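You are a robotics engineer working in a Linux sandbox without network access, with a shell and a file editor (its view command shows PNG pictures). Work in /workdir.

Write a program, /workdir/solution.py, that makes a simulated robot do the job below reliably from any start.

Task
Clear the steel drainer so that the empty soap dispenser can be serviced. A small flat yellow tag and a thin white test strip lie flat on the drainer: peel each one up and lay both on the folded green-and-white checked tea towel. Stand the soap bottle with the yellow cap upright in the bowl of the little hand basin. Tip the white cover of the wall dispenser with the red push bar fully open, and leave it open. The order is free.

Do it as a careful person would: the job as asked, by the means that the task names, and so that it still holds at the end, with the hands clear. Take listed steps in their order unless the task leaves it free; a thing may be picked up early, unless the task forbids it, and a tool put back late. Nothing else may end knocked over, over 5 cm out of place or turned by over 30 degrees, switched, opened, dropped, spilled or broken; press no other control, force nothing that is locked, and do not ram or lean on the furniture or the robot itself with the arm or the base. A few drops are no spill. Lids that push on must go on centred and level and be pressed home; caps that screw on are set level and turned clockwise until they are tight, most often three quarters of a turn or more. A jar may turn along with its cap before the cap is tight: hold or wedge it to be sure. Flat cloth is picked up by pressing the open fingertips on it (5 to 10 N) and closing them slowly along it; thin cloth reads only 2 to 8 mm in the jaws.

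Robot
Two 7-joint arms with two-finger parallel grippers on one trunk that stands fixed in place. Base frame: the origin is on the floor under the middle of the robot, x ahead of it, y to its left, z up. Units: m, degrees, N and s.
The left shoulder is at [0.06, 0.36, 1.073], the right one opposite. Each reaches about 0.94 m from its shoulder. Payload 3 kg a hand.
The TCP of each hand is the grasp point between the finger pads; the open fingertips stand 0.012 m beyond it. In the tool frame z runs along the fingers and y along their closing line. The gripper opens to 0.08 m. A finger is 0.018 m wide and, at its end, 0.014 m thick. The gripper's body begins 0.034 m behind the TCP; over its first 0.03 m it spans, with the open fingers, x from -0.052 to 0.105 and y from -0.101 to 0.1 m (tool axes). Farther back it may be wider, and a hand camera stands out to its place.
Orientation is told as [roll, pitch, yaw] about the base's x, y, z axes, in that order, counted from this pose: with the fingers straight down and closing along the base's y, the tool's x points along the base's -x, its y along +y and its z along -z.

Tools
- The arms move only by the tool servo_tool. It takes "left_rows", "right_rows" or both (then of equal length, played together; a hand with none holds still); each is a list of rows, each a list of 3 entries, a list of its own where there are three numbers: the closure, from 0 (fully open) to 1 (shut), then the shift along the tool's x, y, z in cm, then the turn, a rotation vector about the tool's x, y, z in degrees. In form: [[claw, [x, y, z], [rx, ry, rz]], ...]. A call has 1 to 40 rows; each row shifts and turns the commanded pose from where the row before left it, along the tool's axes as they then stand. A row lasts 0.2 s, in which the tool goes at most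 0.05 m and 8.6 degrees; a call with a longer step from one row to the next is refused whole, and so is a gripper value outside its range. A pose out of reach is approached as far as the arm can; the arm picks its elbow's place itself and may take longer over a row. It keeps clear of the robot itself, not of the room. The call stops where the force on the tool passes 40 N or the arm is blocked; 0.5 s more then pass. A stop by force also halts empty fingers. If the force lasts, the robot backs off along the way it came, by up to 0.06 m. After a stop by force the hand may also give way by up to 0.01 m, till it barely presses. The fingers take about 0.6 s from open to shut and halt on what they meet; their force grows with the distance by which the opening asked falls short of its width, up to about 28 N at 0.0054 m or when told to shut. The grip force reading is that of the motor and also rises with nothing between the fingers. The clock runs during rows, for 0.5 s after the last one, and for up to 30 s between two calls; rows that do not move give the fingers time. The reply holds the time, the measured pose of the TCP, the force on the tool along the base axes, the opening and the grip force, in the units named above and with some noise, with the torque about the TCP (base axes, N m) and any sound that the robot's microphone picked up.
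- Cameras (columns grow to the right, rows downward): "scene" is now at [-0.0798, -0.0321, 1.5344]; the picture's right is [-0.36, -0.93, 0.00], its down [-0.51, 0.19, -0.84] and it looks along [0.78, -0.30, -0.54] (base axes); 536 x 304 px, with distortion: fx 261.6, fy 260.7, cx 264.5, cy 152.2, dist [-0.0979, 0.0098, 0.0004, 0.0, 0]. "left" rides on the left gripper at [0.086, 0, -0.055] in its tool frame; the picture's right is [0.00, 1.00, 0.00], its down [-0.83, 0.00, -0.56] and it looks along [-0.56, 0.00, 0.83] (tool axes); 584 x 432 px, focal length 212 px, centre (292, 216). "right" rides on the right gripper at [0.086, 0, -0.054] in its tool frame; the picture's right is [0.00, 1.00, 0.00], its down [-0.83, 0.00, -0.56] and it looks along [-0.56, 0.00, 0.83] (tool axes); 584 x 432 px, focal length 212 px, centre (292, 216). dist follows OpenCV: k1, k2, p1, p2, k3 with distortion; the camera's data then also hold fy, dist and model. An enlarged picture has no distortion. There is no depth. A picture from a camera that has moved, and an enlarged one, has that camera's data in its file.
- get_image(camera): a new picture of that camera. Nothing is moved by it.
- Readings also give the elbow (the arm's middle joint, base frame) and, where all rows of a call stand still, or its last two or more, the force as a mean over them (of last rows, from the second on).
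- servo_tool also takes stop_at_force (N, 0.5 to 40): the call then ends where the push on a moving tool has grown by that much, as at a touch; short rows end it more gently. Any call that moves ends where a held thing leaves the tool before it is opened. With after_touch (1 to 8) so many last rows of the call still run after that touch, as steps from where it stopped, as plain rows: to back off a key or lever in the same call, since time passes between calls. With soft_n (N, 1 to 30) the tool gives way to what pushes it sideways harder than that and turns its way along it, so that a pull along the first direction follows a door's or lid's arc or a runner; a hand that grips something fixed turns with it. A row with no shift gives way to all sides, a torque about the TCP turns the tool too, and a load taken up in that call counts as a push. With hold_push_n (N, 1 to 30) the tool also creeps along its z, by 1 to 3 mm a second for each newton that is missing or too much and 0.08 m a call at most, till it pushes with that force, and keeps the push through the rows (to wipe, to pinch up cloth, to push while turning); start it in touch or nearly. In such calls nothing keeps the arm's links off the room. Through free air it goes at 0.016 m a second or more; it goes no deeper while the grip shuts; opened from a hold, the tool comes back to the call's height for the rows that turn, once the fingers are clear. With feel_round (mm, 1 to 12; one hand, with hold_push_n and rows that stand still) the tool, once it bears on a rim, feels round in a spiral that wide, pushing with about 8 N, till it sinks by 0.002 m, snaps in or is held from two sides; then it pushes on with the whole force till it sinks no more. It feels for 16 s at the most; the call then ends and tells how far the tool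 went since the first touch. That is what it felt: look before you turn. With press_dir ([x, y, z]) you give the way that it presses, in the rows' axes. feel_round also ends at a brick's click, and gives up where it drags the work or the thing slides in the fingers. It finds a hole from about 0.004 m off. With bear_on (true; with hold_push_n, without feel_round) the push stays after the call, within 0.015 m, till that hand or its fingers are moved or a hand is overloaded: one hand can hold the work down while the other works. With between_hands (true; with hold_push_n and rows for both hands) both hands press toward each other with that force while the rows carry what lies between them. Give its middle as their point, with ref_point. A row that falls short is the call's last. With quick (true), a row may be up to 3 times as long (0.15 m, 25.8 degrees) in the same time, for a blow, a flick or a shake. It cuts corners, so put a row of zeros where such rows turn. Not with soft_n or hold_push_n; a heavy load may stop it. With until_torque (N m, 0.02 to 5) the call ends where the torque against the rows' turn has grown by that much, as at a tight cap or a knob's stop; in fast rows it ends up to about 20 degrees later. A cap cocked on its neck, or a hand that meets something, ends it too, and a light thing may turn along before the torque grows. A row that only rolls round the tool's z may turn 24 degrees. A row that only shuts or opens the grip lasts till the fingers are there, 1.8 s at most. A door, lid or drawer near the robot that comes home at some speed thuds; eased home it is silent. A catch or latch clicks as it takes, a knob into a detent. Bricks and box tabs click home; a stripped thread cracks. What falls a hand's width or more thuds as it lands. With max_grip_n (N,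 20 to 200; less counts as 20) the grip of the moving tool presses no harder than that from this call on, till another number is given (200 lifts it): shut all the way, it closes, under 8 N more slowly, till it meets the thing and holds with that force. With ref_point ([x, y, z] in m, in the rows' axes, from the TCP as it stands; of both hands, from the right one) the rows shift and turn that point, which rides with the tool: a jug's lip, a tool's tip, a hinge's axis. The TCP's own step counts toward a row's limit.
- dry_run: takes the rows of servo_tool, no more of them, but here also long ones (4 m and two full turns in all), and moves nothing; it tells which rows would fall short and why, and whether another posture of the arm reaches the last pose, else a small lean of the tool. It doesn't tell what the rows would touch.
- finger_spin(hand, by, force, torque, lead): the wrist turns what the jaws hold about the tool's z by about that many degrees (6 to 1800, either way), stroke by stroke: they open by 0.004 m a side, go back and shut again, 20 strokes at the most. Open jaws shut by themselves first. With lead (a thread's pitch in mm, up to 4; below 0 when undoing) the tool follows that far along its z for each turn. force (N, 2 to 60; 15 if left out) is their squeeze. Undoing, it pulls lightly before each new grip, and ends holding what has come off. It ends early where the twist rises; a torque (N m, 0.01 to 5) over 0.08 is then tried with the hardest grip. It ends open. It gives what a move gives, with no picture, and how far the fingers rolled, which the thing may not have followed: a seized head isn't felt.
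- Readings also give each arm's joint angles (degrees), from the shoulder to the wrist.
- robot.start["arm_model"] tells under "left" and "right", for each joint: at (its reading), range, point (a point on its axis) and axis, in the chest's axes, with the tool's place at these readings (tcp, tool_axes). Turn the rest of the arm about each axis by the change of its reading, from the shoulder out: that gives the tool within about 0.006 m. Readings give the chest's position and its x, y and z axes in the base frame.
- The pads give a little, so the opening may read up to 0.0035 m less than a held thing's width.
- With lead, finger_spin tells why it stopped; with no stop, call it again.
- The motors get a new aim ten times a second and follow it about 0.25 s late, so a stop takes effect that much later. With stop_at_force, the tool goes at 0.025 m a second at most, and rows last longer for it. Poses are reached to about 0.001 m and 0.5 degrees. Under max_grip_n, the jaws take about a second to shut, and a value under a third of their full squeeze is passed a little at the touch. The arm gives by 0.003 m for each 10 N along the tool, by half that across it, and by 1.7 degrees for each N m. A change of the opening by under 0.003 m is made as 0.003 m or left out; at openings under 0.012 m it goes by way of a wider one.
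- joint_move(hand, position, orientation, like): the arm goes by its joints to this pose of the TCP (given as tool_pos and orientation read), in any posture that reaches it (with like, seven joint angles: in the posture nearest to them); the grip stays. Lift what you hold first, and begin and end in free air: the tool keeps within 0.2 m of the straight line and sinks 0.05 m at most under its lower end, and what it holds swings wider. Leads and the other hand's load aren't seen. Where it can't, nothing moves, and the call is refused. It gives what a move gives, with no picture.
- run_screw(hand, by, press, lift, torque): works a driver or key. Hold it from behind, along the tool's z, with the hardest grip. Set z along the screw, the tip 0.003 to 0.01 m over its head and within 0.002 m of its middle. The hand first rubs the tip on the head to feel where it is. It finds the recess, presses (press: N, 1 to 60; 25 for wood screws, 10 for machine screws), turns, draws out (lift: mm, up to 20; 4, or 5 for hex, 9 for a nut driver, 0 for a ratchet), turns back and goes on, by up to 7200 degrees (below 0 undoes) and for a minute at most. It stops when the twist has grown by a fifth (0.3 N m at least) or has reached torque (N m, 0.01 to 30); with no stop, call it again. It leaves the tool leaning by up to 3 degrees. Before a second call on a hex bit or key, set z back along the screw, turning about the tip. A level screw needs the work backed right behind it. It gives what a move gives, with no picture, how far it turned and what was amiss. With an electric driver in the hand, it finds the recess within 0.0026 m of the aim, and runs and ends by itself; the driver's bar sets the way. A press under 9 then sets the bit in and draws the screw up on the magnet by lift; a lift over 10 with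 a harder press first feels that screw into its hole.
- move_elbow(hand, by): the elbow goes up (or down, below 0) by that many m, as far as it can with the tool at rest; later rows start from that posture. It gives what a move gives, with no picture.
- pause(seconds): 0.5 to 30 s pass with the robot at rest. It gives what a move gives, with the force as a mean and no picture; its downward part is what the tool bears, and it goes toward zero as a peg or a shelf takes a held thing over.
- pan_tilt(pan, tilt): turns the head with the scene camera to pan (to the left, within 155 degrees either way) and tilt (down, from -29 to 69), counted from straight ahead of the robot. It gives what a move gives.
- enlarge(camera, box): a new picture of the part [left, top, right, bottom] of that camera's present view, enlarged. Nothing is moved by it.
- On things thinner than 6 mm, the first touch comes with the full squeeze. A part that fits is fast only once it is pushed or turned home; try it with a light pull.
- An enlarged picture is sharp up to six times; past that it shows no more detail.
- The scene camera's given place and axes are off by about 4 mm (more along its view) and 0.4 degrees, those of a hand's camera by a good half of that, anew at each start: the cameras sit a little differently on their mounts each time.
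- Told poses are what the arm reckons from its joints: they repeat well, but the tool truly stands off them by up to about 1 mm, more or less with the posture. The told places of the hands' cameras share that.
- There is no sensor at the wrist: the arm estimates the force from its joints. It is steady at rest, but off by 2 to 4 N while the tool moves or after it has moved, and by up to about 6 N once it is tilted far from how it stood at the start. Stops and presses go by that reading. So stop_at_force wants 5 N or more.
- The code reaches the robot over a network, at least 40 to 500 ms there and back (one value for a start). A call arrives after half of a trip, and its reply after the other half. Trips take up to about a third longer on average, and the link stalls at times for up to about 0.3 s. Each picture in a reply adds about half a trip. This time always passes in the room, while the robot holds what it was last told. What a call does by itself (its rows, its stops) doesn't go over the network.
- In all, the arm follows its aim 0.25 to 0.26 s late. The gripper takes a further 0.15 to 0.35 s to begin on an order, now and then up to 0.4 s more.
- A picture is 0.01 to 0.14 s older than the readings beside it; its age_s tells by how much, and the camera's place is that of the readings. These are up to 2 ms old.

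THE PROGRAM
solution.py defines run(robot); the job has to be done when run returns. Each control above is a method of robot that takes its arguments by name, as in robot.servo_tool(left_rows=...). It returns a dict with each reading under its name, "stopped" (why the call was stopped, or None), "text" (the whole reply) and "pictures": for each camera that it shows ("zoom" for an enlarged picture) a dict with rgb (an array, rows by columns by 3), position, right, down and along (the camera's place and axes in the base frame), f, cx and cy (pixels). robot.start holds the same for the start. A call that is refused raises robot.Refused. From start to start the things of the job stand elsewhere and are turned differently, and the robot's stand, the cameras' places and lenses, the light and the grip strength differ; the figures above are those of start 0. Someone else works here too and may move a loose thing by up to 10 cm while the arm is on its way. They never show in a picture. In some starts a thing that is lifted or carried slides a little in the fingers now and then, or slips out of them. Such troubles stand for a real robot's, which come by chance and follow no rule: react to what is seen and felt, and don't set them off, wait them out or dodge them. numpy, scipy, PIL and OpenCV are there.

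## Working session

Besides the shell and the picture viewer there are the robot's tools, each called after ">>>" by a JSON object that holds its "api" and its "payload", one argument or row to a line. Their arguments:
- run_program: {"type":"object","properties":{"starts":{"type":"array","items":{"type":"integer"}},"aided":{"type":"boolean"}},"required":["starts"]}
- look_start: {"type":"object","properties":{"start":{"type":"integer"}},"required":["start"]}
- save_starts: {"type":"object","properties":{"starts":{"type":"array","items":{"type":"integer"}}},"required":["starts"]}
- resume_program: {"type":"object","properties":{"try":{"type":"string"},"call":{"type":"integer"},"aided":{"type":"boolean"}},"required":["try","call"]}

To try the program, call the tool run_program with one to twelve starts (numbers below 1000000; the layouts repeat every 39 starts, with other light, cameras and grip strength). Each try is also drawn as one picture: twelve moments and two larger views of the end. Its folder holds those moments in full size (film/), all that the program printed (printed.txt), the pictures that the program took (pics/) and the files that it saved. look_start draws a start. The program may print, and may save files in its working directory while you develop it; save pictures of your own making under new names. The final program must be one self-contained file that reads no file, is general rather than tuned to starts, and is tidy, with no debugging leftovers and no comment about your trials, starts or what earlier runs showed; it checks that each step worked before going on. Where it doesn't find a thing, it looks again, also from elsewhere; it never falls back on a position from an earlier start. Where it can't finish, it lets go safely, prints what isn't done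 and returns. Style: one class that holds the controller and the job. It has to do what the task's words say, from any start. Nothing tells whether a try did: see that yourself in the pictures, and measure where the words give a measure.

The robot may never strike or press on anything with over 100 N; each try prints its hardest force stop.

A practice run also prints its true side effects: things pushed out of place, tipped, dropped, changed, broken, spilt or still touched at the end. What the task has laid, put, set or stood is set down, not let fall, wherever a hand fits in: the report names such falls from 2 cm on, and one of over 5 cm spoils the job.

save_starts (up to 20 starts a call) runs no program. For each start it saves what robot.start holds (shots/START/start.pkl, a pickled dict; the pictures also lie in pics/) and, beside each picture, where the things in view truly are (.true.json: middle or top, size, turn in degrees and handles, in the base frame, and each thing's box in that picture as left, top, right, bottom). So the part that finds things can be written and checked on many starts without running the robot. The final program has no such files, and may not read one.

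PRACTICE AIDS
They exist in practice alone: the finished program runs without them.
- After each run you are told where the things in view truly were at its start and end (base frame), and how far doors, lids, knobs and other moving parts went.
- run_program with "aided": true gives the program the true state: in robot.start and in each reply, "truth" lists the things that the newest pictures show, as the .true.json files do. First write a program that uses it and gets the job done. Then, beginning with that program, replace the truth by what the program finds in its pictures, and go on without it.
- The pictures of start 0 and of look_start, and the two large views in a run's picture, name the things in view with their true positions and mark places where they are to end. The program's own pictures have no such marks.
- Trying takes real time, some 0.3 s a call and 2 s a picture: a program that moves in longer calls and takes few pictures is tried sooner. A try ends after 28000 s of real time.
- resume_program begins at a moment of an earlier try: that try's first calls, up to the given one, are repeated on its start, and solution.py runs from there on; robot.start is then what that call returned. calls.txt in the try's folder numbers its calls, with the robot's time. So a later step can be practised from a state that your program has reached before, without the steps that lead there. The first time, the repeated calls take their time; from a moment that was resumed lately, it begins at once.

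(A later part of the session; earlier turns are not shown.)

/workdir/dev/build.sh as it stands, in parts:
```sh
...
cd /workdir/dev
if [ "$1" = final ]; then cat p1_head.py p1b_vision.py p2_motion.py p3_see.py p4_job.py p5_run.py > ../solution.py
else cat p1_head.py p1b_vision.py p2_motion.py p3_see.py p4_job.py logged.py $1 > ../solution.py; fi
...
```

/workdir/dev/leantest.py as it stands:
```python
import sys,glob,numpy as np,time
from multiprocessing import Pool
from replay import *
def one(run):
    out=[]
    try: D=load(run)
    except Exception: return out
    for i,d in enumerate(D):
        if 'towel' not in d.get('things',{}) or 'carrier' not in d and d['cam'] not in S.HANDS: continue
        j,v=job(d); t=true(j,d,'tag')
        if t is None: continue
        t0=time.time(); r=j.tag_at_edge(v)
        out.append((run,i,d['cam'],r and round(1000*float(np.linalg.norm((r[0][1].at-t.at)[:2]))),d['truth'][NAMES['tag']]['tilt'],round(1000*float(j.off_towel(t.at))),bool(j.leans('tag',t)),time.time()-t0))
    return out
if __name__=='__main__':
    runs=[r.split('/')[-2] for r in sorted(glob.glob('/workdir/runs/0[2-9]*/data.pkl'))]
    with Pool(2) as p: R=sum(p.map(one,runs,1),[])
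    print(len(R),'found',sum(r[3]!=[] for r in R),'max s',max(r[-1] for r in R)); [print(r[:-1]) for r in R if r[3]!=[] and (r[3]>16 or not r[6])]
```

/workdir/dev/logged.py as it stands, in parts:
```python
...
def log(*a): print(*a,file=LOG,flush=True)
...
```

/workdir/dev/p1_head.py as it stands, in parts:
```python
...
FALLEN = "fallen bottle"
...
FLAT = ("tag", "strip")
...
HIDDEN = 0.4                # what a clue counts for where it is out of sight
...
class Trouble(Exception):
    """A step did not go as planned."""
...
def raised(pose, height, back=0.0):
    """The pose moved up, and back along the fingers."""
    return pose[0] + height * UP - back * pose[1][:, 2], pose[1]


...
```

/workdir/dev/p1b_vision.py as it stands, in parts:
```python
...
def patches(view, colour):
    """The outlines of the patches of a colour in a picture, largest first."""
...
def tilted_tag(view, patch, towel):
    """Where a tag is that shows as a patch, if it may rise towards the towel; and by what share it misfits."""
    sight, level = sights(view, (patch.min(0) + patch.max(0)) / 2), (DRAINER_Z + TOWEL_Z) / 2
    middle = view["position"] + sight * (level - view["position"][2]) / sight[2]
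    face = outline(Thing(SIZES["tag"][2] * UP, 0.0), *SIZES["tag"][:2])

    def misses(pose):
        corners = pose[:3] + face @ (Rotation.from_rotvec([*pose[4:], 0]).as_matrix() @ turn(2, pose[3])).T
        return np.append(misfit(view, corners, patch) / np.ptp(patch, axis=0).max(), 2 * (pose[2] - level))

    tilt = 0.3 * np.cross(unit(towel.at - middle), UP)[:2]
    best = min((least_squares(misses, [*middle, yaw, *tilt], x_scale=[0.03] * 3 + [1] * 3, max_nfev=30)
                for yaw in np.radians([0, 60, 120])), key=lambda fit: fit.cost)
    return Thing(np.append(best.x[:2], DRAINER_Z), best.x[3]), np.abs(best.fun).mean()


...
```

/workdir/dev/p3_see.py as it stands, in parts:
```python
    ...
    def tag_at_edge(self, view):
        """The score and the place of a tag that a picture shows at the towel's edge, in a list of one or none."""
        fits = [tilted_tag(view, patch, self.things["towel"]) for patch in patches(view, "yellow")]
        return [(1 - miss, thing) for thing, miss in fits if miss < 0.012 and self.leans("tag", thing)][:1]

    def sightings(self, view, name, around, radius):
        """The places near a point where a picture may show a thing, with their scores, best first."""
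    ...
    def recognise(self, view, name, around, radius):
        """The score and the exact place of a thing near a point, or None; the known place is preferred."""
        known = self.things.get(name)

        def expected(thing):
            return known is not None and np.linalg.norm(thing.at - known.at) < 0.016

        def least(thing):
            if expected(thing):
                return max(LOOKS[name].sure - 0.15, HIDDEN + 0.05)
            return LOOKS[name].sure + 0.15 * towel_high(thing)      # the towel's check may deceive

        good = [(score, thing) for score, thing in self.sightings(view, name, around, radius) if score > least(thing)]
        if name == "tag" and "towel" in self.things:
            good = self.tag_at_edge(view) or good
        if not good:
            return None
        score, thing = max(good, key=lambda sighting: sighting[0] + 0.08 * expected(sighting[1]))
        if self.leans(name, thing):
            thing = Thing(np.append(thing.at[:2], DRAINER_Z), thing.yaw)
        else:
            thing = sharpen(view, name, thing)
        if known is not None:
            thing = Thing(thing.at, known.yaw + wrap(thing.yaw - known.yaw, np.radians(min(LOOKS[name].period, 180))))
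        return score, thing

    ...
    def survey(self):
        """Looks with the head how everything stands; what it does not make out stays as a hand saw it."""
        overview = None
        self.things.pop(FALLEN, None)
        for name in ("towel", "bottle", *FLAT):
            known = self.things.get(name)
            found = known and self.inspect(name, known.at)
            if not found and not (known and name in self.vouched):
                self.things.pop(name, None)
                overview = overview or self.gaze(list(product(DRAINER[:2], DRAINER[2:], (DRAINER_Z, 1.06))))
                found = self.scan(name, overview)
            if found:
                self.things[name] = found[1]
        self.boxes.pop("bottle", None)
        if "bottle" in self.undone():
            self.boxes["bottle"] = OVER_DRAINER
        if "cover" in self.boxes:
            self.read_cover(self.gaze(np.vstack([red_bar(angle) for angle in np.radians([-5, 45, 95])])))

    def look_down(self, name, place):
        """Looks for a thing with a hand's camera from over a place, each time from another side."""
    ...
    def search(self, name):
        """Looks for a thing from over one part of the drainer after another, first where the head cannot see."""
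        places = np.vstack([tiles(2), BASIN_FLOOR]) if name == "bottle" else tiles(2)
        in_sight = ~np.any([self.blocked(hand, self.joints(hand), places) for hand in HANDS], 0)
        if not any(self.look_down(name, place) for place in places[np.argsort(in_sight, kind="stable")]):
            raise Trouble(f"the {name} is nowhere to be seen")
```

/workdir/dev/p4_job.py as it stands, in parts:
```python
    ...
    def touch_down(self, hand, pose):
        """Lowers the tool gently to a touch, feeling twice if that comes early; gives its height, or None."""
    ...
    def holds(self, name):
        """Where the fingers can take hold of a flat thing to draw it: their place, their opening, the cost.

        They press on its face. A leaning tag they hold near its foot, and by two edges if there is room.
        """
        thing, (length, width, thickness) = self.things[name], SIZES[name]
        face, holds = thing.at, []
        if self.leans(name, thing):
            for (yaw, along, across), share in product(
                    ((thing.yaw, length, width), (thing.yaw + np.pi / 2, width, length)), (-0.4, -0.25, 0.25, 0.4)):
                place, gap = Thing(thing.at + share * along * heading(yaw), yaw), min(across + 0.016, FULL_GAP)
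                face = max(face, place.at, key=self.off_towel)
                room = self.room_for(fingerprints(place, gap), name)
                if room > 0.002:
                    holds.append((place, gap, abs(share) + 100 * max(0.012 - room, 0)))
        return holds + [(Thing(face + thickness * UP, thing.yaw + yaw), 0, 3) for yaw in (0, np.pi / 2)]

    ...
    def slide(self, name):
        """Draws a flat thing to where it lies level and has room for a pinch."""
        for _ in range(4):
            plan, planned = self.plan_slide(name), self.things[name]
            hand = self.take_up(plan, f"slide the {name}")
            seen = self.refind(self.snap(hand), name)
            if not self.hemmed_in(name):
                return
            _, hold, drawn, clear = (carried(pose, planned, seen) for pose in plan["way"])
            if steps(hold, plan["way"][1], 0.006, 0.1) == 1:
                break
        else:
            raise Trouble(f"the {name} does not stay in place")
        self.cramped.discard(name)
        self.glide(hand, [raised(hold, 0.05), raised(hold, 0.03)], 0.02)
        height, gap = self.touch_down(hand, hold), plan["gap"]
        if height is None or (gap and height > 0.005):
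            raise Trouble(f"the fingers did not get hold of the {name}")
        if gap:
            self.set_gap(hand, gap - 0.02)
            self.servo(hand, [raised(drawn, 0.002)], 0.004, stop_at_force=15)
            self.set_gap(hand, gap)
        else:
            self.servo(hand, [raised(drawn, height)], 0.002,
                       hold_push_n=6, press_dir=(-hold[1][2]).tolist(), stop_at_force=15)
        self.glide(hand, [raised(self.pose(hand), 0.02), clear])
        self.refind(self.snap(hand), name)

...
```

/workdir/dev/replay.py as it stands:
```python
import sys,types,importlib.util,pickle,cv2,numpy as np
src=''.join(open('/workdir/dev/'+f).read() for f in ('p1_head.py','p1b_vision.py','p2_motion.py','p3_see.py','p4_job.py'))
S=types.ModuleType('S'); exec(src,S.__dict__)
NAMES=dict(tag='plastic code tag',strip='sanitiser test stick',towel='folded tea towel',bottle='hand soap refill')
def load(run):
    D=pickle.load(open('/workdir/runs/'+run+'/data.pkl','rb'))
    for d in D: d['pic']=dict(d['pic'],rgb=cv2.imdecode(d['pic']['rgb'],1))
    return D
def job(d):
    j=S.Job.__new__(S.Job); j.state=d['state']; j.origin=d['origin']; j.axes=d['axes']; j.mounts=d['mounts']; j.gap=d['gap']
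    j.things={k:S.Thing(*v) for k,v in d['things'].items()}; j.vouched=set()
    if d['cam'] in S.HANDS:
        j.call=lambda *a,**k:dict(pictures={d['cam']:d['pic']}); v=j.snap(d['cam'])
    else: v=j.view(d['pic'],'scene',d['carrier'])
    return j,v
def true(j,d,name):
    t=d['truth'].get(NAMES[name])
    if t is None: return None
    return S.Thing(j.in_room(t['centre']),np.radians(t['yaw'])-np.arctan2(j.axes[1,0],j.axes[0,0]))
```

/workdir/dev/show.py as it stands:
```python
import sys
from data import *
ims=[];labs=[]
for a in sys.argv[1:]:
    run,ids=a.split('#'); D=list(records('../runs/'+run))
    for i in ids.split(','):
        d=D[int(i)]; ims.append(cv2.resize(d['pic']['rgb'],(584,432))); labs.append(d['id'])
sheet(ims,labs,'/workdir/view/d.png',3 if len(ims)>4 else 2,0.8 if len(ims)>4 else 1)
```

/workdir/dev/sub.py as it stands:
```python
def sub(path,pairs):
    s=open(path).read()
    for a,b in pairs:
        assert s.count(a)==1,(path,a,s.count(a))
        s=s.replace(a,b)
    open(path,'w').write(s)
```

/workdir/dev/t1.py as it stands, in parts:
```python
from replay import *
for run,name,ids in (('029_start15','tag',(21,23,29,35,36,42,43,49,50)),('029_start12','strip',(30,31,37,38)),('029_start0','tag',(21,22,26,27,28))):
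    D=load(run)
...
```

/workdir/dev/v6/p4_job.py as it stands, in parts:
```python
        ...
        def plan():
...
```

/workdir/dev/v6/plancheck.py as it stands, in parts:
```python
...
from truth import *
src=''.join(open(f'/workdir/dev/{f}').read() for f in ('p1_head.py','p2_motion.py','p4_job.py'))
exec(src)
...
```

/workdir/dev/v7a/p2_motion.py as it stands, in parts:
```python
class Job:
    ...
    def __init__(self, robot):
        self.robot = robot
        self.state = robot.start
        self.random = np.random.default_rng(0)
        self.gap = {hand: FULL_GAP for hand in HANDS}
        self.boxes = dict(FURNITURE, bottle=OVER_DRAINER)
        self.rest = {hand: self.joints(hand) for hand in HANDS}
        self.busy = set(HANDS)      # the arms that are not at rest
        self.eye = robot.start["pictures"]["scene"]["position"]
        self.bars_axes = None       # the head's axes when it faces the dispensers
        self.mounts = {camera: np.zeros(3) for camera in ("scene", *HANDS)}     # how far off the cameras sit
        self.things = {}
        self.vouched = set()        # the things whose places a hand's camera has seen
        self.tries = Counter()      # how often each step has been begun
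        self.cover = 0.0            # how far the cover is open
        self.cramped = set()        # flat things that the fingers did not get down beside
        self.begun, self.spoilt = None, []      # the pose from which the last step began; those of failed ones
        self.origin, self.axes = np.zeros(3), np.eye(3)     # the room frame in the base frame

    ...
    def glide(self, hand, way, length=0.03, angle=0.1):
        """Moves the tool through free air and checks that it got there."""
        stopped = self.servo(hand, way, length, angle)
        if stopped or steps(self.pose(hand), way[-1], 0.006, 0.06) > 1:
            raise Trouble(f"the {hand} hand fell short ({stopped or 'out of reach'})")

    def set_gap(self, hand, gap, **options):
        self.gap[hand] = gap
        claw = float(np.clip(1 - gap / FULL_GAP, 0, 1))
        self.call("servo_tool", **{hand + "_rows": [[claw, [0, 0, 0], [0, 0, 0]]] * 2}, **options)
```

```bash
cd /workdir/dev; python show.py 031_start36#24 029_start0#26 | tail -1;  python - <<'E'
from replay import *
for run,i in (('031_start36',24),('029_start0',26)):
    d=load(run)[i]; j,v=job(d); t=true(j,d,'tag')
    print(d['kind'],d.get('asked'),d['seen'])
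    for p in S.patches(v,'yellow'): print(run,i,p.min(0),np.ptp(p,axis=0),S.tilted_tag(v,p,j.things['towel']),t)
E
```

```text
strip [('strip', array([-0.55016667,  0.48366667,  0.912     ]), 0.13)] ['plastic code tag', 'folded tea towel', 'sanitiser test stick', 'hand soap refill', 'hand soap dispenser cover', 'upper linen drawer']
031_start36 24 [538. 304.] [45. 22.] (Thing(at=array([-0.22456422,  0.41733915,  0.912     ]), yaw=np.float64(-0.4733440801263869)), np.float64(0.010930875066105215)) Thing(at=array([-0.29397021,  0.44617496,  0.93      ]), yaw=np.float64(-0.6075719332912315))
031_start36 24 [288. 286.] [13. 15.] (Thing(at=array([-0.45732285,  0.12175164,  0.912     ]), yaw=np.float64(0.8469403675805189)), np.float64(0.0509641447601062)) Thing(at=array([-0.29397021,  0.44617496,  0.93      ]), yaw=np.float64(-0.6075719332912315))
search [('tag', array([-0.45275   ,  0.43766667,  0.929     ]), 0.13)] ['plastic code tag', 'folded tea towel', 'sanitiser test stick', 'hand soap refill', 'hand soap dispenser cover']
029_start0 26 [266. 150.] [ 67. 104.] (Thing(at=array([-0.48282335,  0.44991426,  0.912     ]), yaw=np.float64(2.8386861826624763)), np.float64(0.0035983534784661776)) Thing(at=array([-0.49809253,  0.45875097,  0.916     ]), yaw=np.float64(-0.2923493164795973))
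```

View /workdir/view/d.png

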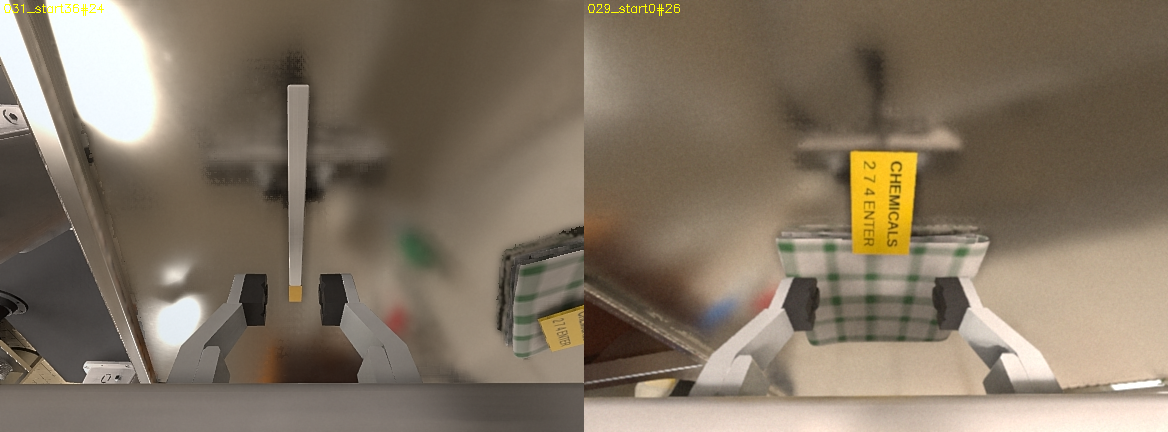

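```bash
cd /workdir/dev; PYTHONPATH=. python - <<'E'
from sub import sub
sub('p1b_vision.py',[('best.x[3]), np.abs(best.fun).mean()','best.x[3]), np.sqrt(np.mean(best.fun ** 2))')])
sub('p3_see.py',[('miss < 0.012 and self.leans','miss < 0.014 and self.leans')])
E
python leantest.py; ./build.sh exp.py
```

```text
3489 found 165 max s 0.24911093711853027
('029_start0', 26, 'left', 18, 3, 45, False)
('071_start0', 42, 'right', 1, 0, 37, False)
1637 ../solution.py
```

>>> {"api": "run_program", "payload": {
  "starts": [4,3949,6,0,15,37],
  "aided": true
}}

```text
start 4: the program ran to its end; ended at 397 s after 231 calls; force stops 0; side effects: none; picture: runs/072_start4/film.png
truly, at the start (base frame, m): plastic code tag middle [0.554, 0.11, 0.913], turned 29.0 degrees; folded tea towel middle [0.851, -0.212, 0.92], turned -102.0 degrees; sanitiser test stick middle [0.509, -0.082, 0.914], turned 32.0 degrees; hand soap refill middle [0.656, -0.249, 0.984], turned -18.0 degrees; hand basin top [0.482, -0.604, 0.78], turned -135.0 degrees; hand soap dispenser cover middle [0.616, -0.627, 1.306], turned to 0.0 degrees (shut 0.0, open 85.0)
truly, at the end (base frame, m): plastic code tag middle [0.81, -0.221, 0.93], turned 92.0 degrees; folded tea towel middle [0.852, -0.212, 0.92], turned -102.0 degrees; sanitiser test stick middle [0.509, -0.082, 0.914], turned 32.0 degrees; hand soap refill middle [0.461, -0.622, 0.852], turned -53.0 degrees; hand soap dispenser cover middle [0.616, -0.627, 1.306], turned to 0.0 degrees (shut 0.0, open 85.0)
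truly, parts that move: hand soap dispenser cover turns from 0 (shut) to 85 (open) degrees: 0 at the start, 0 to 0 on the way, 0 at the end; hand soap push bar slides from 0 (shut) to 12 (open) mm: -0 at the start, -0 to -0 on the way, -0 at the end; hand sanitiser dispenser cover turns from 0 (shut) to 85 (open) degrees: 0 at the start, 0 to 0 on the way, 0 at the end; hand sanitiser push bar slides from 0 (shut) to 12 (open) mm: -0 at the start, -0 to -0 on the way, -0 at the end; right door of the right wall cupboard slides from 0 (shut) to 380 (open) mm: 0 at the start, 0 to 0 on the way, 0 at the end
Trouble: forced.
Trouble: forced.
Trouble: forced.
The job is done.
room err [ 3.5 -7.1] yaw -0.44 -> [0.7 1.2]  | ['drop: tilt 25 off 1', 'slide', 'g0 -> tilt 24 off 8 towel 1', 'slide', 'g80 -> tilt 0 off 55 towel 0', 'drop: tilt 0 off 25', 'slide', 'g0 -> tilt 0 off 70 towel 0', 'drop: tilt 16 off 10', 'slide', 'g0 -> tilt 0 off 56 towel 0']

start 3949: the program ran to its end; ended at 448 s after 306 calls; force stops 0; side effects: none; picture: runs/072_start3949/film.png
truly, at the start (base frame, m): plastic code tag middle [0.321, -0.002, 0.913], turned -65.0 degrees; folded tea towel middle [0.514, 0.377, 0.92], turned 124.0 degrees; sanitiser test stick middle [0.402, 0.056, 0.914], turned -108.0 degrees; hand soap refill middle [0.649, 0.022, 0.984], turned -7.0 degrees; hand soap dispenser cover middle [0.879, -0.308, 1.306], turned to 0.0 degrees (shut 0.0, open 85.0)
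truly, at the end (base frame, m): plastic code tag middle [0.525, 0.349, 0.93], turned -161.0 degrees; folded tea towel middle [0.517, 0.379, 0.92], turned 124.0 degrees; sanitiser test stick middle [0.403, 0.056, 0.914], turned -109.0 degrees; hand soap refill middle [0.766, -0.414, 0.852], turned -42.0 degrees; hand soap dispenser cover middle [0.879, -0.308, 1.306], turned to 0.0 degrees (shut 0.0, open 85.0)
truly, parts that move: hand soap dispenser cover turns from 0 (shut) to 85 (open) degrees: 0 at the start, 0 to 0 on the way, 0 at the end; hand soap push bar slides from 0 (shut) to 12 (open) mm: -0 at the start, -0 to -0 on the way, -0 at the end; hand sanitiser dispenser cover turns from 0 (shut) to 85 (open) degrees: 0 at the start, 0 to 0 on the way, 0 at the end; hand sanitiser push bar slides from 0 (shut) to 12 (open) mm: -0 at the start, -0 to -0 on the way, -0 at the end
Trouble: the tag is not in the fingers.
Trouble: the hand does not see the tag where it was.
Trouble: the tag is not in the fingers.
Trouble: forced.
Trouble: the fingers did not get hold of the tag.
Trouble: the fingers did not get hold of the tag.
Trouble: the tag is not in the fingers.
The job is done.
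room err [-2.8 -2.9] yaw -0.16 -> [ 0.4 -0.2]  | ['slide', 'g0 -> tilt 4 off 205 towel 0', 'slide', 'g0 -> tilt 0 off 213 towel 0', 'drop: tilt 0 off 1', 'slide', 'g56 -> tilt 0 off 0 towel 1', 'slide', 'g56 -> tilt 0 off -2 towel 0', 'slide', 'g56 -> tilt 0 off 52 towel 2']

start 6: the program ran to its end; ended at 433 s after 268 calls; force stops 0; side effects: none; picture: runs/072_start6/film.png
truly, at the start (base frame, m): plastic code tag middle [0.788, -0.054, 0.913], turned 90.0 degrees; folded tea towel middle [0.881, 0.327, 0.92], turned 86.0 degrees; sanitiser test stick middle [0.626, 0.18, 0.914], turned 42.0 degrees; hand soap refill middle [0.683, 0.034, 0.984], turned 34.0 degrees; hand basin top [0.623, -0.463, 0.78], turned -135.0 degrees; hand soap dispenser cover middle [0.757, -0.485, 1.306], turned to 0.0 degrees (shut 0.0, open 85.0)
truly, at the end (base frame, m): plastic code tag middle [0.871, 0.296, 0.93], turned 160.0 degrees; folded tea towel middle [0.881, 0.327, 0.92], turned 86.0 degrees; sanitiser test stick middle [0.626, 0.18, 0.914], turned 42.0 degrees; hand soap refill middle [0.603, -0.482, 0.852], turned 4.0 degrees; hand soap dispenser cover middle [0.757, -0.485, 1.306], turned to 0.0 degrees (shut 0.0, open 85.0)
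truly, parts that move: hand soap dispenser cover turns from 0 (shut) to 85 (open) degrees: 0 at the start, 0 to 0 on the way, 0 at the end; hand soap push bar slides from 0 (shut) to 12 (open) mm: -0 at the start, -0 to -0 on the way, -0 at the end; hand sanitiser dispenser cover turns from 0 (shut) to 85 (open) degrees: 0 at the start, 0 to 0 on the way, 0 at the end; hand sanitiser push bar slides from 0 (shut) to 12 (open) mm: -0 at the start, -0 to -0 on the way, -0 at the end
Trouble: the bottle is not in the fingers.
Trouble: the tag is not in the fingers.
Trouble: the tag is not in the fingers.
Trouble: forced.
Trouble: the tag is not in the fingers.
Trouble: the tag is not in the fingers.
The job is done.
room err [3.8 3.8] yaw 0.12 -> [ 1.7 -0.5]  | ['drop: tilt 24 off -1', 'slide', 'g0 -> tilt 20 off 4 towel 0', 'slide', 'g0 -> tilt 0 off 49 towel 0', 'slide', 'g0 -> tilt 0 off 61 towel 0']

start 0: the program ran to its end; ended at 245 s after 179 calls; force stops 0; side effects: none; picture: runs/072_start0/film.png
truly, at the start (base frame, m): plastic code tag middle [0.655, 0.122, 0.913], turned -78.0 degrees; folded tea towel middle [0.759, -0.03, 0.92], turned -62.0 degrees; sanitiser test stick middle [0.767, 0.256, 0.914], turned 136.0 degrees; hand soap refill middle [0.849, -0.209, 0.984], turned -58.0 degrees; hand basin top [0.552, -0.534, 0.78], turned -135.0 degrees; hand soap dispenser cover middle [0.686, -0.556, 1.306], turned to 0.0 degrees (shut 0.0, open 85.0)
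truly, at the end (base frame, m): plastic code tag middle [0.734, -0.057, 0.93], turned -48.0 degrees; folded tea towel middle [0.76, -0.03, 0.92], turned -62.0 degrees; sanitiser test stick middle [0.767, 0.256, 0.914], turned 136.0 degrees; hand soap refill middle [0.53, -0.549, 0.852], turned -93.0 degrees; hand soap dispenser cover middle [0.686, -0.556, 1.306], turned to 0.0 degrees (shut 0.0, open 85.0)
truly, parts that move: hand soap dispenser cover turns from 0 (shut) to 85 (open) degrees: 0 at the start, 0 to 0 on the way, 0 at the end; hand soap push bar slides from 0 (shut) to 12 (open) mm: -0 at the start, -0 to -0 on the way, -0 at the end; hand sanitiser dispenser cover turns from 0 (shut) to 85 (open) degrees: 0 at the start, 0 to 0 on the way, 0 at the end; hand sanitiser push bar slides from 0 (shut) to 12 (open) mm: -0 at the start, -0 to -0 on the way, -0 at the end; right door of the right wall cupboard slides from 0 (shut) to 380 (open) mm: 0 at the start, 0 to 0 on the way, 0 at the end
Trouble: forced.
Trouble: forced.
The job is done.
room err [-5.3 -1.4] yaw -0.25 -> [-0.5  0.2]  | ['drop: tilt 21 off 1', 'slide', 'g0 -> tilt 0 off 44 towel 1', 'drop: tilt 0 off -10', 'false tag 0.99 #30', 'slide', 'g0 -> tilt 0 off -9 towel 0']

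start 15: the program ran to its end; ended at 691 s after 486 calls; force stops 0; side effects: none; picture: runs/072_start15/film.png
truly, at the start (base frame, m): plastic code tag middle [0.409, -0.245, 0.913], turned -57.0 degrees; folded tea towel middle [0.817, -0.12, 0.92], turned 167.0 degrees; sanitiser test stick middle [0.359, -0.144, 0.914], turned 90.0 degrees; hand soap refill middle [0.494, -0.033, 0.984], turned 78.0 degrees; hand basin top [0.411, -0.675, 0.78], turned -135.0 degrees; hand soap dispenser cover middle [0.545, -0.698, 1.306], turned to 0.0 degrees (shut 0.0, open 85.0)
truly, at the end (base frame, m): plastic code tag middle [0.731, -0.136, 0.926], turned -57.0 degrees; folded tea towel middle [0.819, -0.12, 0.92], turned 167.0 degrees; sanitiser test stick middle [0.359, -0.144, 0.914], turned 90.0 degrees; hand soap refill middle [0.392, -0.693, 0.852], turned 49.0 degrees; hand basin top [0.411, -0.675, 0.78], turned -135.0 degrees; hand soap dispenser cover middle [0.545, -0.698, 1.306], turned to 0.0 degrees (shut 0.0, open 85.0)
truly, parts that move: hand soap dispenser cover turns from 0 (shut) to 85 (open) degrees: 0 at the start, 0 to 0 on the way, 0 at the end; hand soap push bar slides from 0 (shut) to 12 (open) mm: -0 at the start, -0 to -0 on the way, -0 at the end; hand sanitiser dispenser cover turns from 0 (shut) to 85 (open) degrees: 0 at the start, 0 to 0 on the way, 0 at the end; hand sanitiser push bar slides from 0 (shut) to 12 (open) mm: -0 at the start, -0 to -0 on the way, -0 at the end; valve plunger slides from 0 (shut) to 5 (open) mm: -0 at the start, -0 to -0 on the way, -0 at the end
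Trouble: forced.
Trouble: the fingers did not get hold of the tag.
Trouble: the fingers did not get hold of the tag.
Trouble: the fingers did not get hold of the tag.
Trouble: the fingers did not get hold of the tag.
Trouble: the fingers did not get hold of the tag.
Trouble: the fingers did not get hold of the tag.
Trouble: the fingers did not get hold of the tag.
Trouble: the tag does not stay in place.
Trouble: the fingers did not get hold of the tag.
Trouble: the fingers did not get hold of the tag.
Trouble: the tag does not stay in place.
Trouble: the fingers did not get hold of the tag.
Trouble: the fingers did not get hold of the tag.
Trouble: the fingers did not get hold of the tag.
Trouble: the fingers did not get hold of the tag.
Not done: lay the tag on the towel.
room err [-0.9 10.5] yaw 0.48 -> [ 0.7 -0.2]  | ['drop: tilt 21 off 6', 'slide', 'g80 -> tilt 21 off 8 towel 0', 'slide', 'g80 -> tilt 21 off 8 towel 1', 'slide', 'g80 -> tilt 21 off 9 towel 1', 'slide', 'g80 -> tilt 21 off 9 towel 1', 'slide', 'g80 -> tilt 20 off 9 towel 0', 'slide', 'g80 -> tilt 20 off 9 towel 0', 'slide', 'g80 -> tilt 20 off 9 towel 0', 'slide', 'g80 -> tilt 20 off 9 towel 0', 'slide', 'g80 -> tilt 20 off 9 towel 0', 'slide', 'g80 -> tilt 20 off 9 towel 0', 'slide', 'g80 -> tilt 20 off 9 towel 0', 'slide', 'g80 -> tilt 20 off 9 towel 0', 'slide', 'g80 -> tilt 20 off 9 towel 0', 'slide', 'g80 -> tilt 20 off 9 towel 0', 'slide', 'g80 -> tilt 20 off 10 towel 1']

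start 37: the program ran to its end; ended at 602 s after 435 calls; force stops 0; side effects: none; picture: runs/072_start37/film.png
truly, at the start (base frame, m): plastic code tag middle [0.473, -0.227, 0.913], turned -43.0 degrees; folded tea towel middle [0.957, -0.172, 0.92], turned -64.0 degrees; sanitiser test stick middle [0.67, 0.047, 0.914], turned -145.0 degrees; hand soap refill middle [0.652, -0.225, 0.984], turned 108.0 degrees; hand basin top [0.482, -0.675, 0.78], turned -135.0 degrees; hand soap dispenser cover middle [0.616, -0.698, 1.306], turned to 0.0 degrees (shut 0.0, open 85.0)
truly, at the end (base frame, m): plastic code tag middle [0.919, -0.151, 0.93], turned 25.0 degrees; folded tea towel middle [0.957, -0.172, 0.92], turned -64.0 degrees; sanitiser test stick middle [0.67, 0.047, 0.914], turned -145.0 degrees; hand soap refill middle [0.457, -0.691, 0.852], turned 73.0 degrees; hand soap dispenser cover middle [0.616, -0.698, 1.306], turned to 0.0 degrees (shut 0.0, open 85.0)
truly, parts that move: hand soap dispenser cover turns from 0 (shut) to 85 (open) degrees: 0 at the start, 0 to 0 on the way, 0 at the end; hand soap push bar slides from 0 (shut) to 12 (open) mm: -0 at the start, -0 to -0 on the way, -0 at the end; hand sanitiser dispenser cover turns from 0 (shut) to 85 (open) degrees: 0 at the start, 0 to 0 on the way, 0 at the end; hand sanitiser push bar slides from 0 (shut) to 12 (open) mm: -0 at the start, -0 to -0 on the way, -0 at the end; right door of the right wall cupboard slides from 0 (shut) to 380 (open) mm: 0 at the start, 0 to 0 on the way, 0 at the end
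Trouble: the bottle is nowhere to be seen.
Trouble: the hand does not see the bottle where it was.
Trouble: the hand does not see the bottle where it was.
Trouble: forced.
Trouble: forced.
Trouble: the tag is not in the fingers.
The job is done.
room err [-13.  -3.] yaw -0.12 -> [-1.7 -0.9]  | ['search bottle', 'search bottle', 'false bottle 0.82 #32', 'false bottle 0.94 #33', 'search bottle', 'false bottle 0.96 #44', 'false bottle 0.86 #45', 'search bottle', 'false bottle 0.87 #57', 'false bottle 0.78 #58', 'drop: tilt 15 off 15', 'slide', 'g56 -> tilt 0 off 41 towel 0', 'slide', 'g56 -> tilt 0 off 89 towel 0', 'drop: tilt 21 off -1', 'slide', 'g0 -> tilt 19 off 2 towel 0', 'slide', 'g0 -> tilt 17 off 8 towel 0', 'slide', 'g56 -> tilt 0 off 54 towel 0', 'slide', 'g0 -> tilt 0 off 65 towel 0']
```

```bash
cd /workdir/runs/072_start15; grep -n "FLAG\|TROUBLE\|TOUCH\|see #.* tag\|PLAN\|stopped" log.txt | sed -n 22,62p | cut -c1-230; cd ../../dev; python show.py 072_start15#21,22,25,28 | tail -1
```

```text
110:TOUCH 0.015699999999999936
111:FLAG g80 -> tilt 21 off 8 towel 0
112:TROUBLE the fingers did not get hold of the tag
121:    see #23 zoom tag 0.99 [-0.322  0.529  0.912] -13 err [-3 -2  0] 1 all [0.59, 0.53, 0.26]
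124:FLAG slide tag
125:PLAN right cost 2.17 0.2s
134:    see #24 right tag 1.00 [-0.318  0.531  0.912] -12 err [ 1 -1  0] 1 all [0.93, 0.91]
136:  t210.2 servo r [-0.3211  0.5159  0.9402] q [-12, 39, 37, 90, -26, 60, -180] F [-1.1 -0.2 -0.2] g 0.0796 0.4 clr 0.060 stopped in row 8 (right hand): the force on the tool changed..
137:  t211.9 servo r [-0.3211  0.5156  0.9398] q [-12, 39, 37, 90, -27, 60, -180] F [-1.  -0.6 -0.2] g 0.0796 0.0 clr 0.059 stopped in row 5 (right hand): the force on the tool changed..
138:TOUCH 0.015799999999999925
139:FLAG g80 -> tilt 21 off 8 towel 1
140:TROUBLE the fingers did not get hold of the tag
156:    see #26 zoom tag 0.99 [-0.319  0.531  0.912] -12 err [0 0 0] 1 all [0.57, 0.53, 0.26]
159:FLAG slide tag
160:PLAN right cost 2.69 0.2s
167:    see #27 right tag 0.76 [-0.317  0.529  0.912] -10 err [ 2 -3  0] 3 all [0.76, 0.61, 0.4]
169:  t249.5 servo r [-0.3195  0.5141  0.9416] q [13, 43, 9, 72, -10, 80, -12] F [-1.5 -0.5  1.1] g 0.0796 0.0 clr 0.059 stopped in row 8 (right hand): the force on the tool changed..
170:  t250.9 servo r [-0.3199  0.5136  0.9414] q [13, 43, 8, 72, -10, 80, -12] F [-1.5 -0.8  0.6] g 0.0796 0.1 clr 0.059 stopped in row 4 (right hand): the force on the tool changed..
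171:TOUCH 0.015479518678608528
172:FLAG g80 -> tilt 21 off 9 towel 1
173:TROUBLE the fingers did not get hold of the tag
182:    see #29 zoom tag 0.99 [-0.32   0.531  0.912] -12 err [-1  0  0] 1 all [0.59, 0.54, 0.26]
185:FLAG slide tag
186:PLAN right cost 2.61 0.2s
197:    see #30 right tag 1.00 [-0.318  0.531  0.912] -12 err [2 0 0] 1 all [0.95, 0.93, 0.4]
199:  t284.8 servo r [-0.3208  0.5146  0.9404] q [-17, 33, 38, 105, -25, 36, -181] F [-1.6 -0.1  0.8] g 0.0796 0.1 clr 0.058 stopped in row 8 (right hand): the force on the tool changed..
200:  t286.5 servo r [-0.3207  0.5146  0.9401] q [-17, 33, 37, 105, -25, 36, -181] F [-1.8 -0.6  0.5] g 0.0796 0.1 clr 0.058 stopped in row 5 (right hand): the force on the tool changed..
201:TOUCH 0.01417951867860856
202:FLAG g80 -> tilt 21 off 9 towel 1
203:TROUBLE the fingers did not get hold of the tag
214:    see #32 zoom tag 0.99 [-0.321  0.531  0.912] -13 err [-1 -1  0] 1 all [0.57, 0.55, 0.26]
217:FLAG slide tag
218:PLAN right cost 2.55 0.2s
227:    see #33 right tag 1.00 [-0.318  0.53   0.912] -11 err [ 2 -1  0] 2 all [0.95, 0.66]
229:  t320.4 servo r [-0.3206  0.5146  0.9401] q [15, 27, 3, 106, 5, 33, -21] F [-1.1  0.4 -0.1] g 0.0796 0.1 clr 0.038 stopped in row 8 (right hand): the force on the tool changed..
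230:  t322.0 servo r [-0.3206  0.515   0.9403] q [15, 27, 3, 105, 5, 34, -21] F [-1.9  0.5  0.3] g 0.0796 0.1 clr 0.038 stopped in row 5 (right hand): the force on the tool changed..
231:TOUCH 0.014379518678608538
232:FLAG g80 -> tilt 20 off 9 towel 0
233:TROUBLE the fingers did not get hold of the tag
241:    see #35 zoom tag 0.99 [-0.321  0.531  0.912] -12 err [-1  0  0] 0 all [0.59, 0.55, 0.26]
244:FLAG slide tag
```

View /workdir/view/d.png

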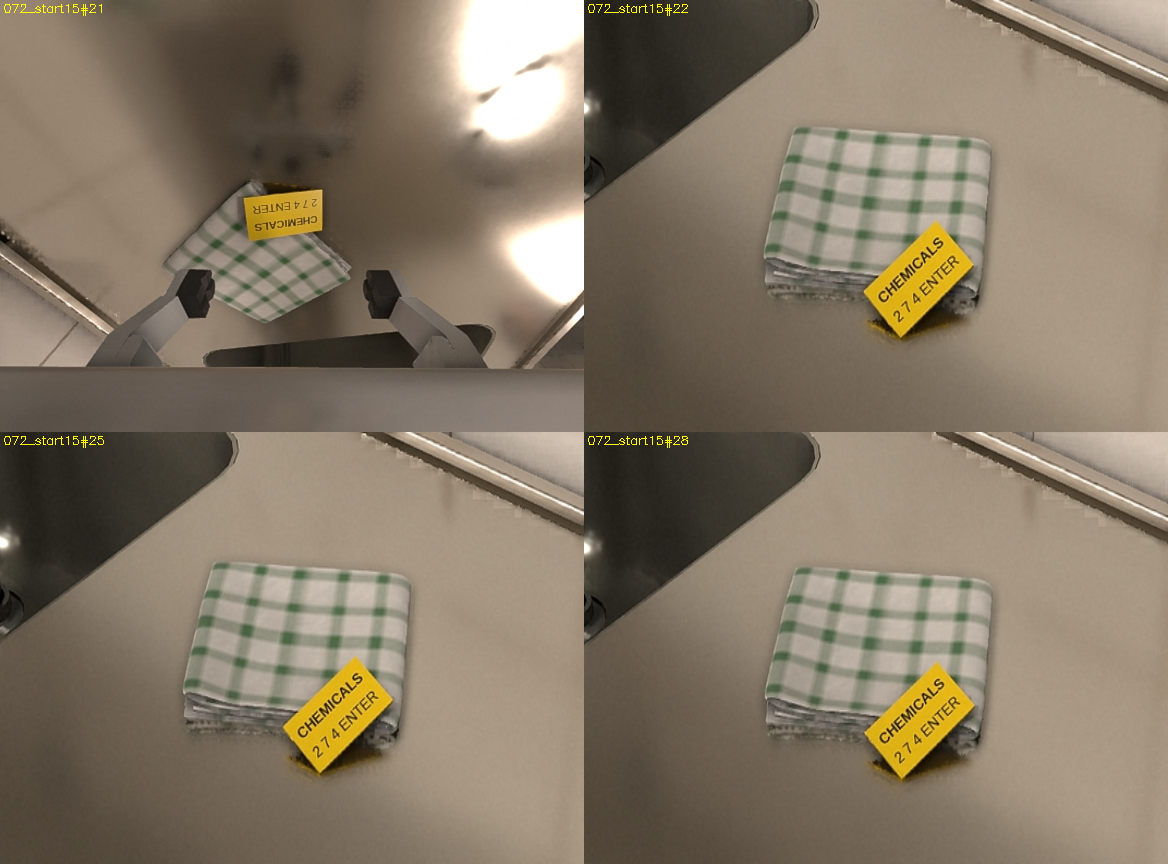

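```bash
cd /workdir/dev; PYTHONPATH=. python - <<'E'
from sub import sub
sub('p4_job.py',[
('''        height, gap = self.touch_down(hand, hold), plan["gap"]
        if height is None or (gap and height > 0.005):
            raise Trouble(f"the fingers did not get hold of the {name}")
        if gap:
''','''        height, gap = self.touch_down(hand, hold), plan["gap"]
        if gap and height is not None and height > 0.005:       # there is no room beside it after all
            self.glide(hand, [raised(hold, 0.035)], 0.01)
            self.set_gap(hand, 0)
            height, gap = self.touch_down(hand, hold), 0
        if height is None:
            raise Trouble(f"the fingers did not meet the {name}")
        if gap:
'''),
('if room > 0.002:','if room > 0.004:'),
])
E
cd ../runs/072_start37; grep -n "FLAG\|TROUBLE\|see #.* bottle\|SURVEY" log.txt | sed -n 1,60p | cut -c1-170
```

```text
16:    see #5 zoom bottle NONE all [0.59, 0.46, 0.3]
17:    see #6 zoom bottle NONE all [0.77, 0.24, 0.19]
18:    see #7 zoom bottle NONE all [0.43, 0.42, 0.4]
19:    see #8 zoom bottle NONE all [0.14, 0.1, 0.09]
20:    see #9 zoom bottle NONE all [0.1, 0.09, 0.09]
29:SURVEY {'towel': ([-0.192, 0.605, 0.912], 71, 'err [-1 -1  1] -0'), 'tag': ([-0.494, 0.23, 0.912], 0, 'err [-3 -2  0] -2'), 'strip': ([-0.548, 0.564, 0.912], 258, 'err
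31:FLAG search bottle
37:    see #18 right fallen bottle NONE all [0.46]
38:    see #18 right fallen bottle NONE all [0.29, 0.29, 0.29]
39:    see #18 right fallen bottle NONE all [0.47, 0.47, 0.45]
40:    see #18 right fallen bottle NONE all [0.53, 0.53, 0.43]
41:    see #18 right bottle NONE all [0.76, 0.55, 0.5]
42:    see #18 right bottle NONE all [0.4, 0.4, 0.4]
43:    see #18 right bottle NONE all [0.64, 0.4, 0.4]
44:    see #18 right bottle NONE all [0.49, 0.4, 0.4]
52:    see #19 left fallen bottle NONE all [0.38, 0.37, 0.36]
53:    see #19 left fallen bottle NONE all [0.41]
54:    see #19 left fallen bottle NONE all [0.48, 0.47, 0.45]
55:    see #19 left fallen bottle NONE all [0.41, 0.31, 0.29]
56:    see #19 left bottle NONE all [0.58, 0.5, 0.4]
57:    see #19 left bottle NONE all []
58:    see #19 left bottle NONE all [0.55, 0.43, 0.42]
59:    see #19 left bottle NONE all [0.4, 0.4, 0.4]
69:    see #20 right fallen bottle NONE all [0.46, 0.45]
70:    see #20 right fallen bottle NONE all [0.57, 0.37, 0.35]
71:    see #20 right fallen bottle NONE all [0.24, 0.23, 0.23]
72:    see #20 right fallen bottle NONE all [0.4, 0.39, 0.33]
73:    see #20 right bottle NONE all []
74:    see #20 right bottle NONE all [0.51, 0.4, 0.4]
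75:    see #20 right bottle NONE all [0.4, 0.4, 0.4]
76:    see #20 right bottle NONE all [0.4, 0.4, 0.4]
82:    see #21 right fallen bottle NONE all [0.5, 0.47, 0.46]
83:    see #21 right fallen bottle NONE all [0.27, 0.27, 0.26]
84:    see #21 right fallen bottle NONE all [0.34, 0.33, 0.32]
85:    see #21 right fallen bottle NONE all [0.21, 0.2, 0.2]
86:    see #21 right bottle NONE all []
87:    see #21 right bottle NONE all [0.4, 0.4, 0.4]
88:    see #21 right bottle NONE all [0.4, 0.4, 0.4]
89:    see #21 right bottle NONE all []
97:    see #22 right fallen bottle NONE all []
98:    see #22 right fallen bottle NONE all []
99:    see #22 right fallen bottle NONE all []
100:    see #22 right fallen bottle NONE all []
101:    see #22 right bottle NONE all []
102:    see #22 right bottle NONE all []
103:    see #22 right bottle NONE all []
104:    see #22 right bottle NONE all []
105:TROUBLE the bottle is nowhere to be seen
112:    see #25 zoom bottle NONE all [0.62, 0.49, 0.39]
113:    see #26 zoom bottle NONE all [0.77, 0.24, 0.19]
114:    see #27 zoom bottle NONE all [0.41, 0.4, 0.4]
115:    see #28 zoom bottle NONE all [0.16, 0.14, 0.11]
116:    see #29 zoom bottle NONE all [0.1, 0.09, 0.09]
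119:SURVEY {'towel': ([-0.192, 0.605, 0.912], 70, 'err [-1 -1  1] -1'), 'tag': ([-0.495, 0.23, 0.912], 0, 'err [-4 -2  0] -2'), 'strip': ([-0.549, 0.562, 0.912], 258, 'er
121:FLAG search bottle
126:    see #32 left fallen bottle NONE all []
127:    see #32 left fallen bottle NONE all [0.34]
128:    see #32 left fallen bottle NONE all [0.47, 0.47, 0.46]
129:    see #32 left fallen bottle NONE all [0.48, 0.45, 0.39]
130:    see #32 left bottle NONE all [0.71]
```

```bash
cd /workdir/runs/072_start37; grep "see #.* bottle [0-9]" log.txt | cut -c1-170; cd ../../dev; python show.py 072_start37#6,18,19,20,32,44 | tail -1
```

```text
    see #32 left bottle 0.82 [-0.528  0.353  0.912] -1 err [-162   -7    0] 0 all [0.82]
    see #33 left bottle 0.94 [-0.532  0.399  0.912] -1 err [-166   39    0] 0 all [0.94]
    see #44 left bottle 0.96 [-0.522  0.388  0.912] -0 err [-156   28    0] 0 all [0.96]
    see #45 right bottle 0.86 [-0.531  0.343  0.912] -0 err [-165  -17    0] 0 all [0.86, 0.56, 0.4]
    see #57 left bottle 0.87 [-0.517  0.484  0.912] 1 err [-151  124    0] 0 all [0.87]
    see #58 left bottle 0.78 [-0.524  0.469  0.912] 1 err [-158  109    0] 0 all [0.78]
    see #58 left bottle 0.92 [-0.363  0.355  0.912] 1 err [ 3 -5  0] 0 all [0.92, 0.49, 0.46]
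    see #59 right bottle 0.91 [-0.364  0.363  0.912] 1 err [2 3 0] 0 all [0.91, 0.46]
    see #60 right bottle 0.92 [-0.364  0.364  0.912] 1 err [2 4 0] 0 all [0.92, 0.4, 0.4]
    see #61 right bottle 0.99 [-0.172 -0.107  0.78 ] -34 err [1 0 0] 0 all [0.99, 0.65]
    see #63 zoom bottle 0.99 [-0.174 -0.108  0.78 ] -34 err [-1 -1  0] 0 all [0.99, 0.32, 0.27]
```

View /workdir/view/d.png

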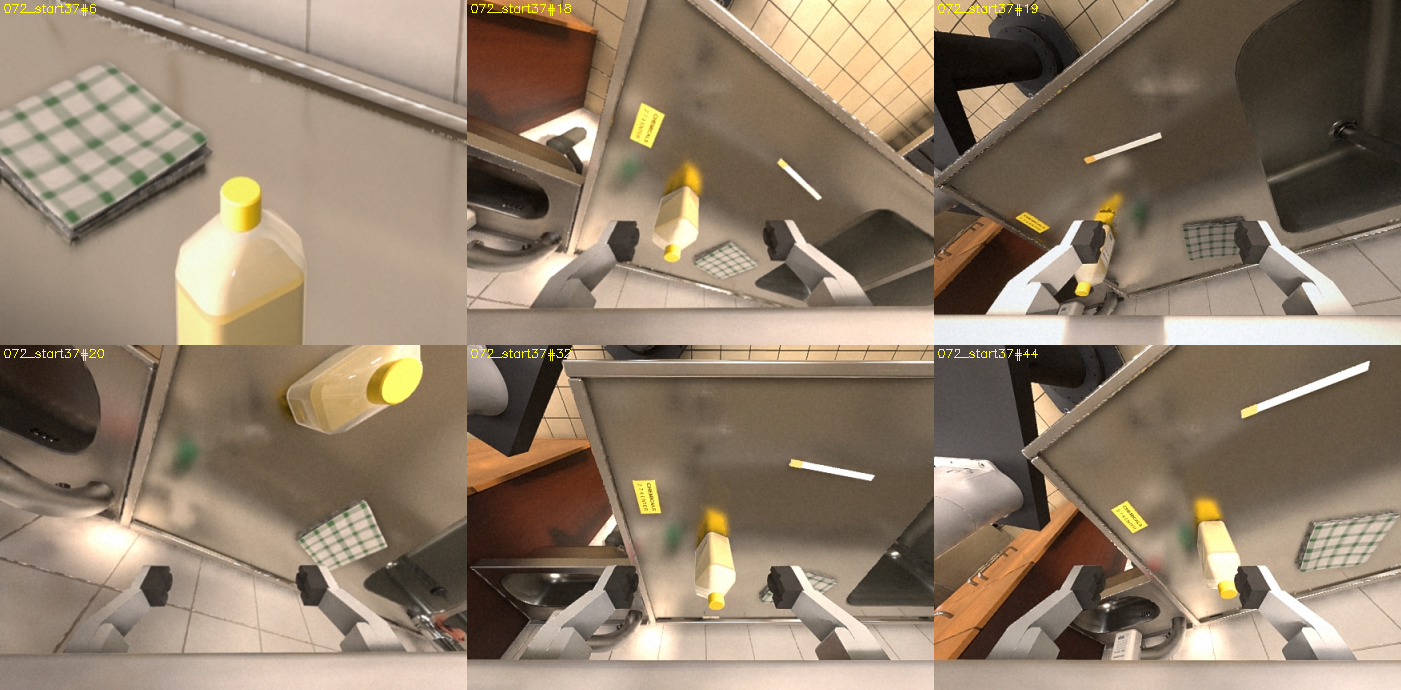

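```bash
cd /workdir/dev; PYTHONPATH=. python - <<'E'
from sub import sub
sub('p2_motion.py',[
('''        self.tries = Counter() ''','''        self.glimpses = {}          # for things that were not made out, the score and place of the best sighting
        self.tries = Counter() '''),
])
sub('p3_see.py',[
('''        good = [(score, thing) for score, thing in self.sightings(view, name, around, radius) if score > least(thing)]
''','''        seen = self.sightings(view, name, around, radius)
        good = [(score, thing) for score, thing in seen if score > least(thing)]
'''),
('''        if not good:
            return None
''','''        if not good:
            if seen and seen[0][0] > self.glimpses.get(name, (HIDDEN + 0.1,))[0]:
                self.glimpses[name] = seen[0]
            return None
'''),
('''        self.things.pop(FALLEN, None)
        for name in ("towel", "bottle", *FLAT):''','''        self.things.pop(FALLEN, None)
        self.glimpses.clear()
        for name in ("towel", "bottle", *FLAT):'''),
('''        """Looks for a thing from over one part of the drainer after another, first where the head cannot see."""
''','''        """Looks for a thing with a hand: where the head glimpsed it, where the head cannot see, then all over."""
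'''),
('''        if not any(self.look_down(name, place) for place in places[np.argsort(in_sight, kind="stable")]):
''','''        glimpsed = [self.glimpses[name][1].at] if name in self.glimpses else []
        if not any(self.look_down(name, place) for place in [*glimpsed, *places[np.argsort(in_sight, kind="stable")]]):
'''),
])
sub('replay.py',[("j.vouched=set()","j.vouched=set(); j.glimpses={}")])
E
cd ../runs; python - <<'E'
import glob,re,numpy as np
S={}
for f in sorted(glob.glob('0[2-7]*/log.txt')):
    t=open(f).read().split('SURVEY')[0]
    for n in('bottle','tag','strip','towel'):
        m=re.findall(r'zoom %s (?:NONE|[\d.]+ \[).*all \[([\d.]+)'%n,t)
        if m: S.setdefault(n,{})[f.split('start')[1].split('/')[0]]=max(map(float,m))
for n,d in S.items(): print(n,len(d),sorted((v,k) for k,v in d.items())[:8])
E
cd ../dev; ./build.sh exp.py; awk 'length>120' p1_head.py p1b_vision.py p2_motion.py p3_see.py p4_job.py
```

```text
bottle 59 [(0.77, '37'), (0.91, '2037'), (0.92, '2'), (0.92, '2038'), (0.94, '138'), (0.95, '26'), (0.95, '27'), (0.95, '30')]
tag 51 [(0.74, '37'), (0.76, '38'), (0.93, '122'), (0.93, '3949'), (0.95, '138'), (0.95, '2'), (0.95, '32'), (0.95, '6')]
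strip 51 [(0.62, '11'), (0.8, '37'), (0.83, '38'), (0.87, '146'), (0.9, '32'), (0.91, '149'), (0.92, '0'), (0.92, '122')]
towel 51 [(0.74, '11'), (0.82, '16'), (0.85, '2'), (0.85, '9'), (0.86, '4'), (0.87, '22'), (0.88, '122'), (0.88, '28')]
1647 ../solution.py
```

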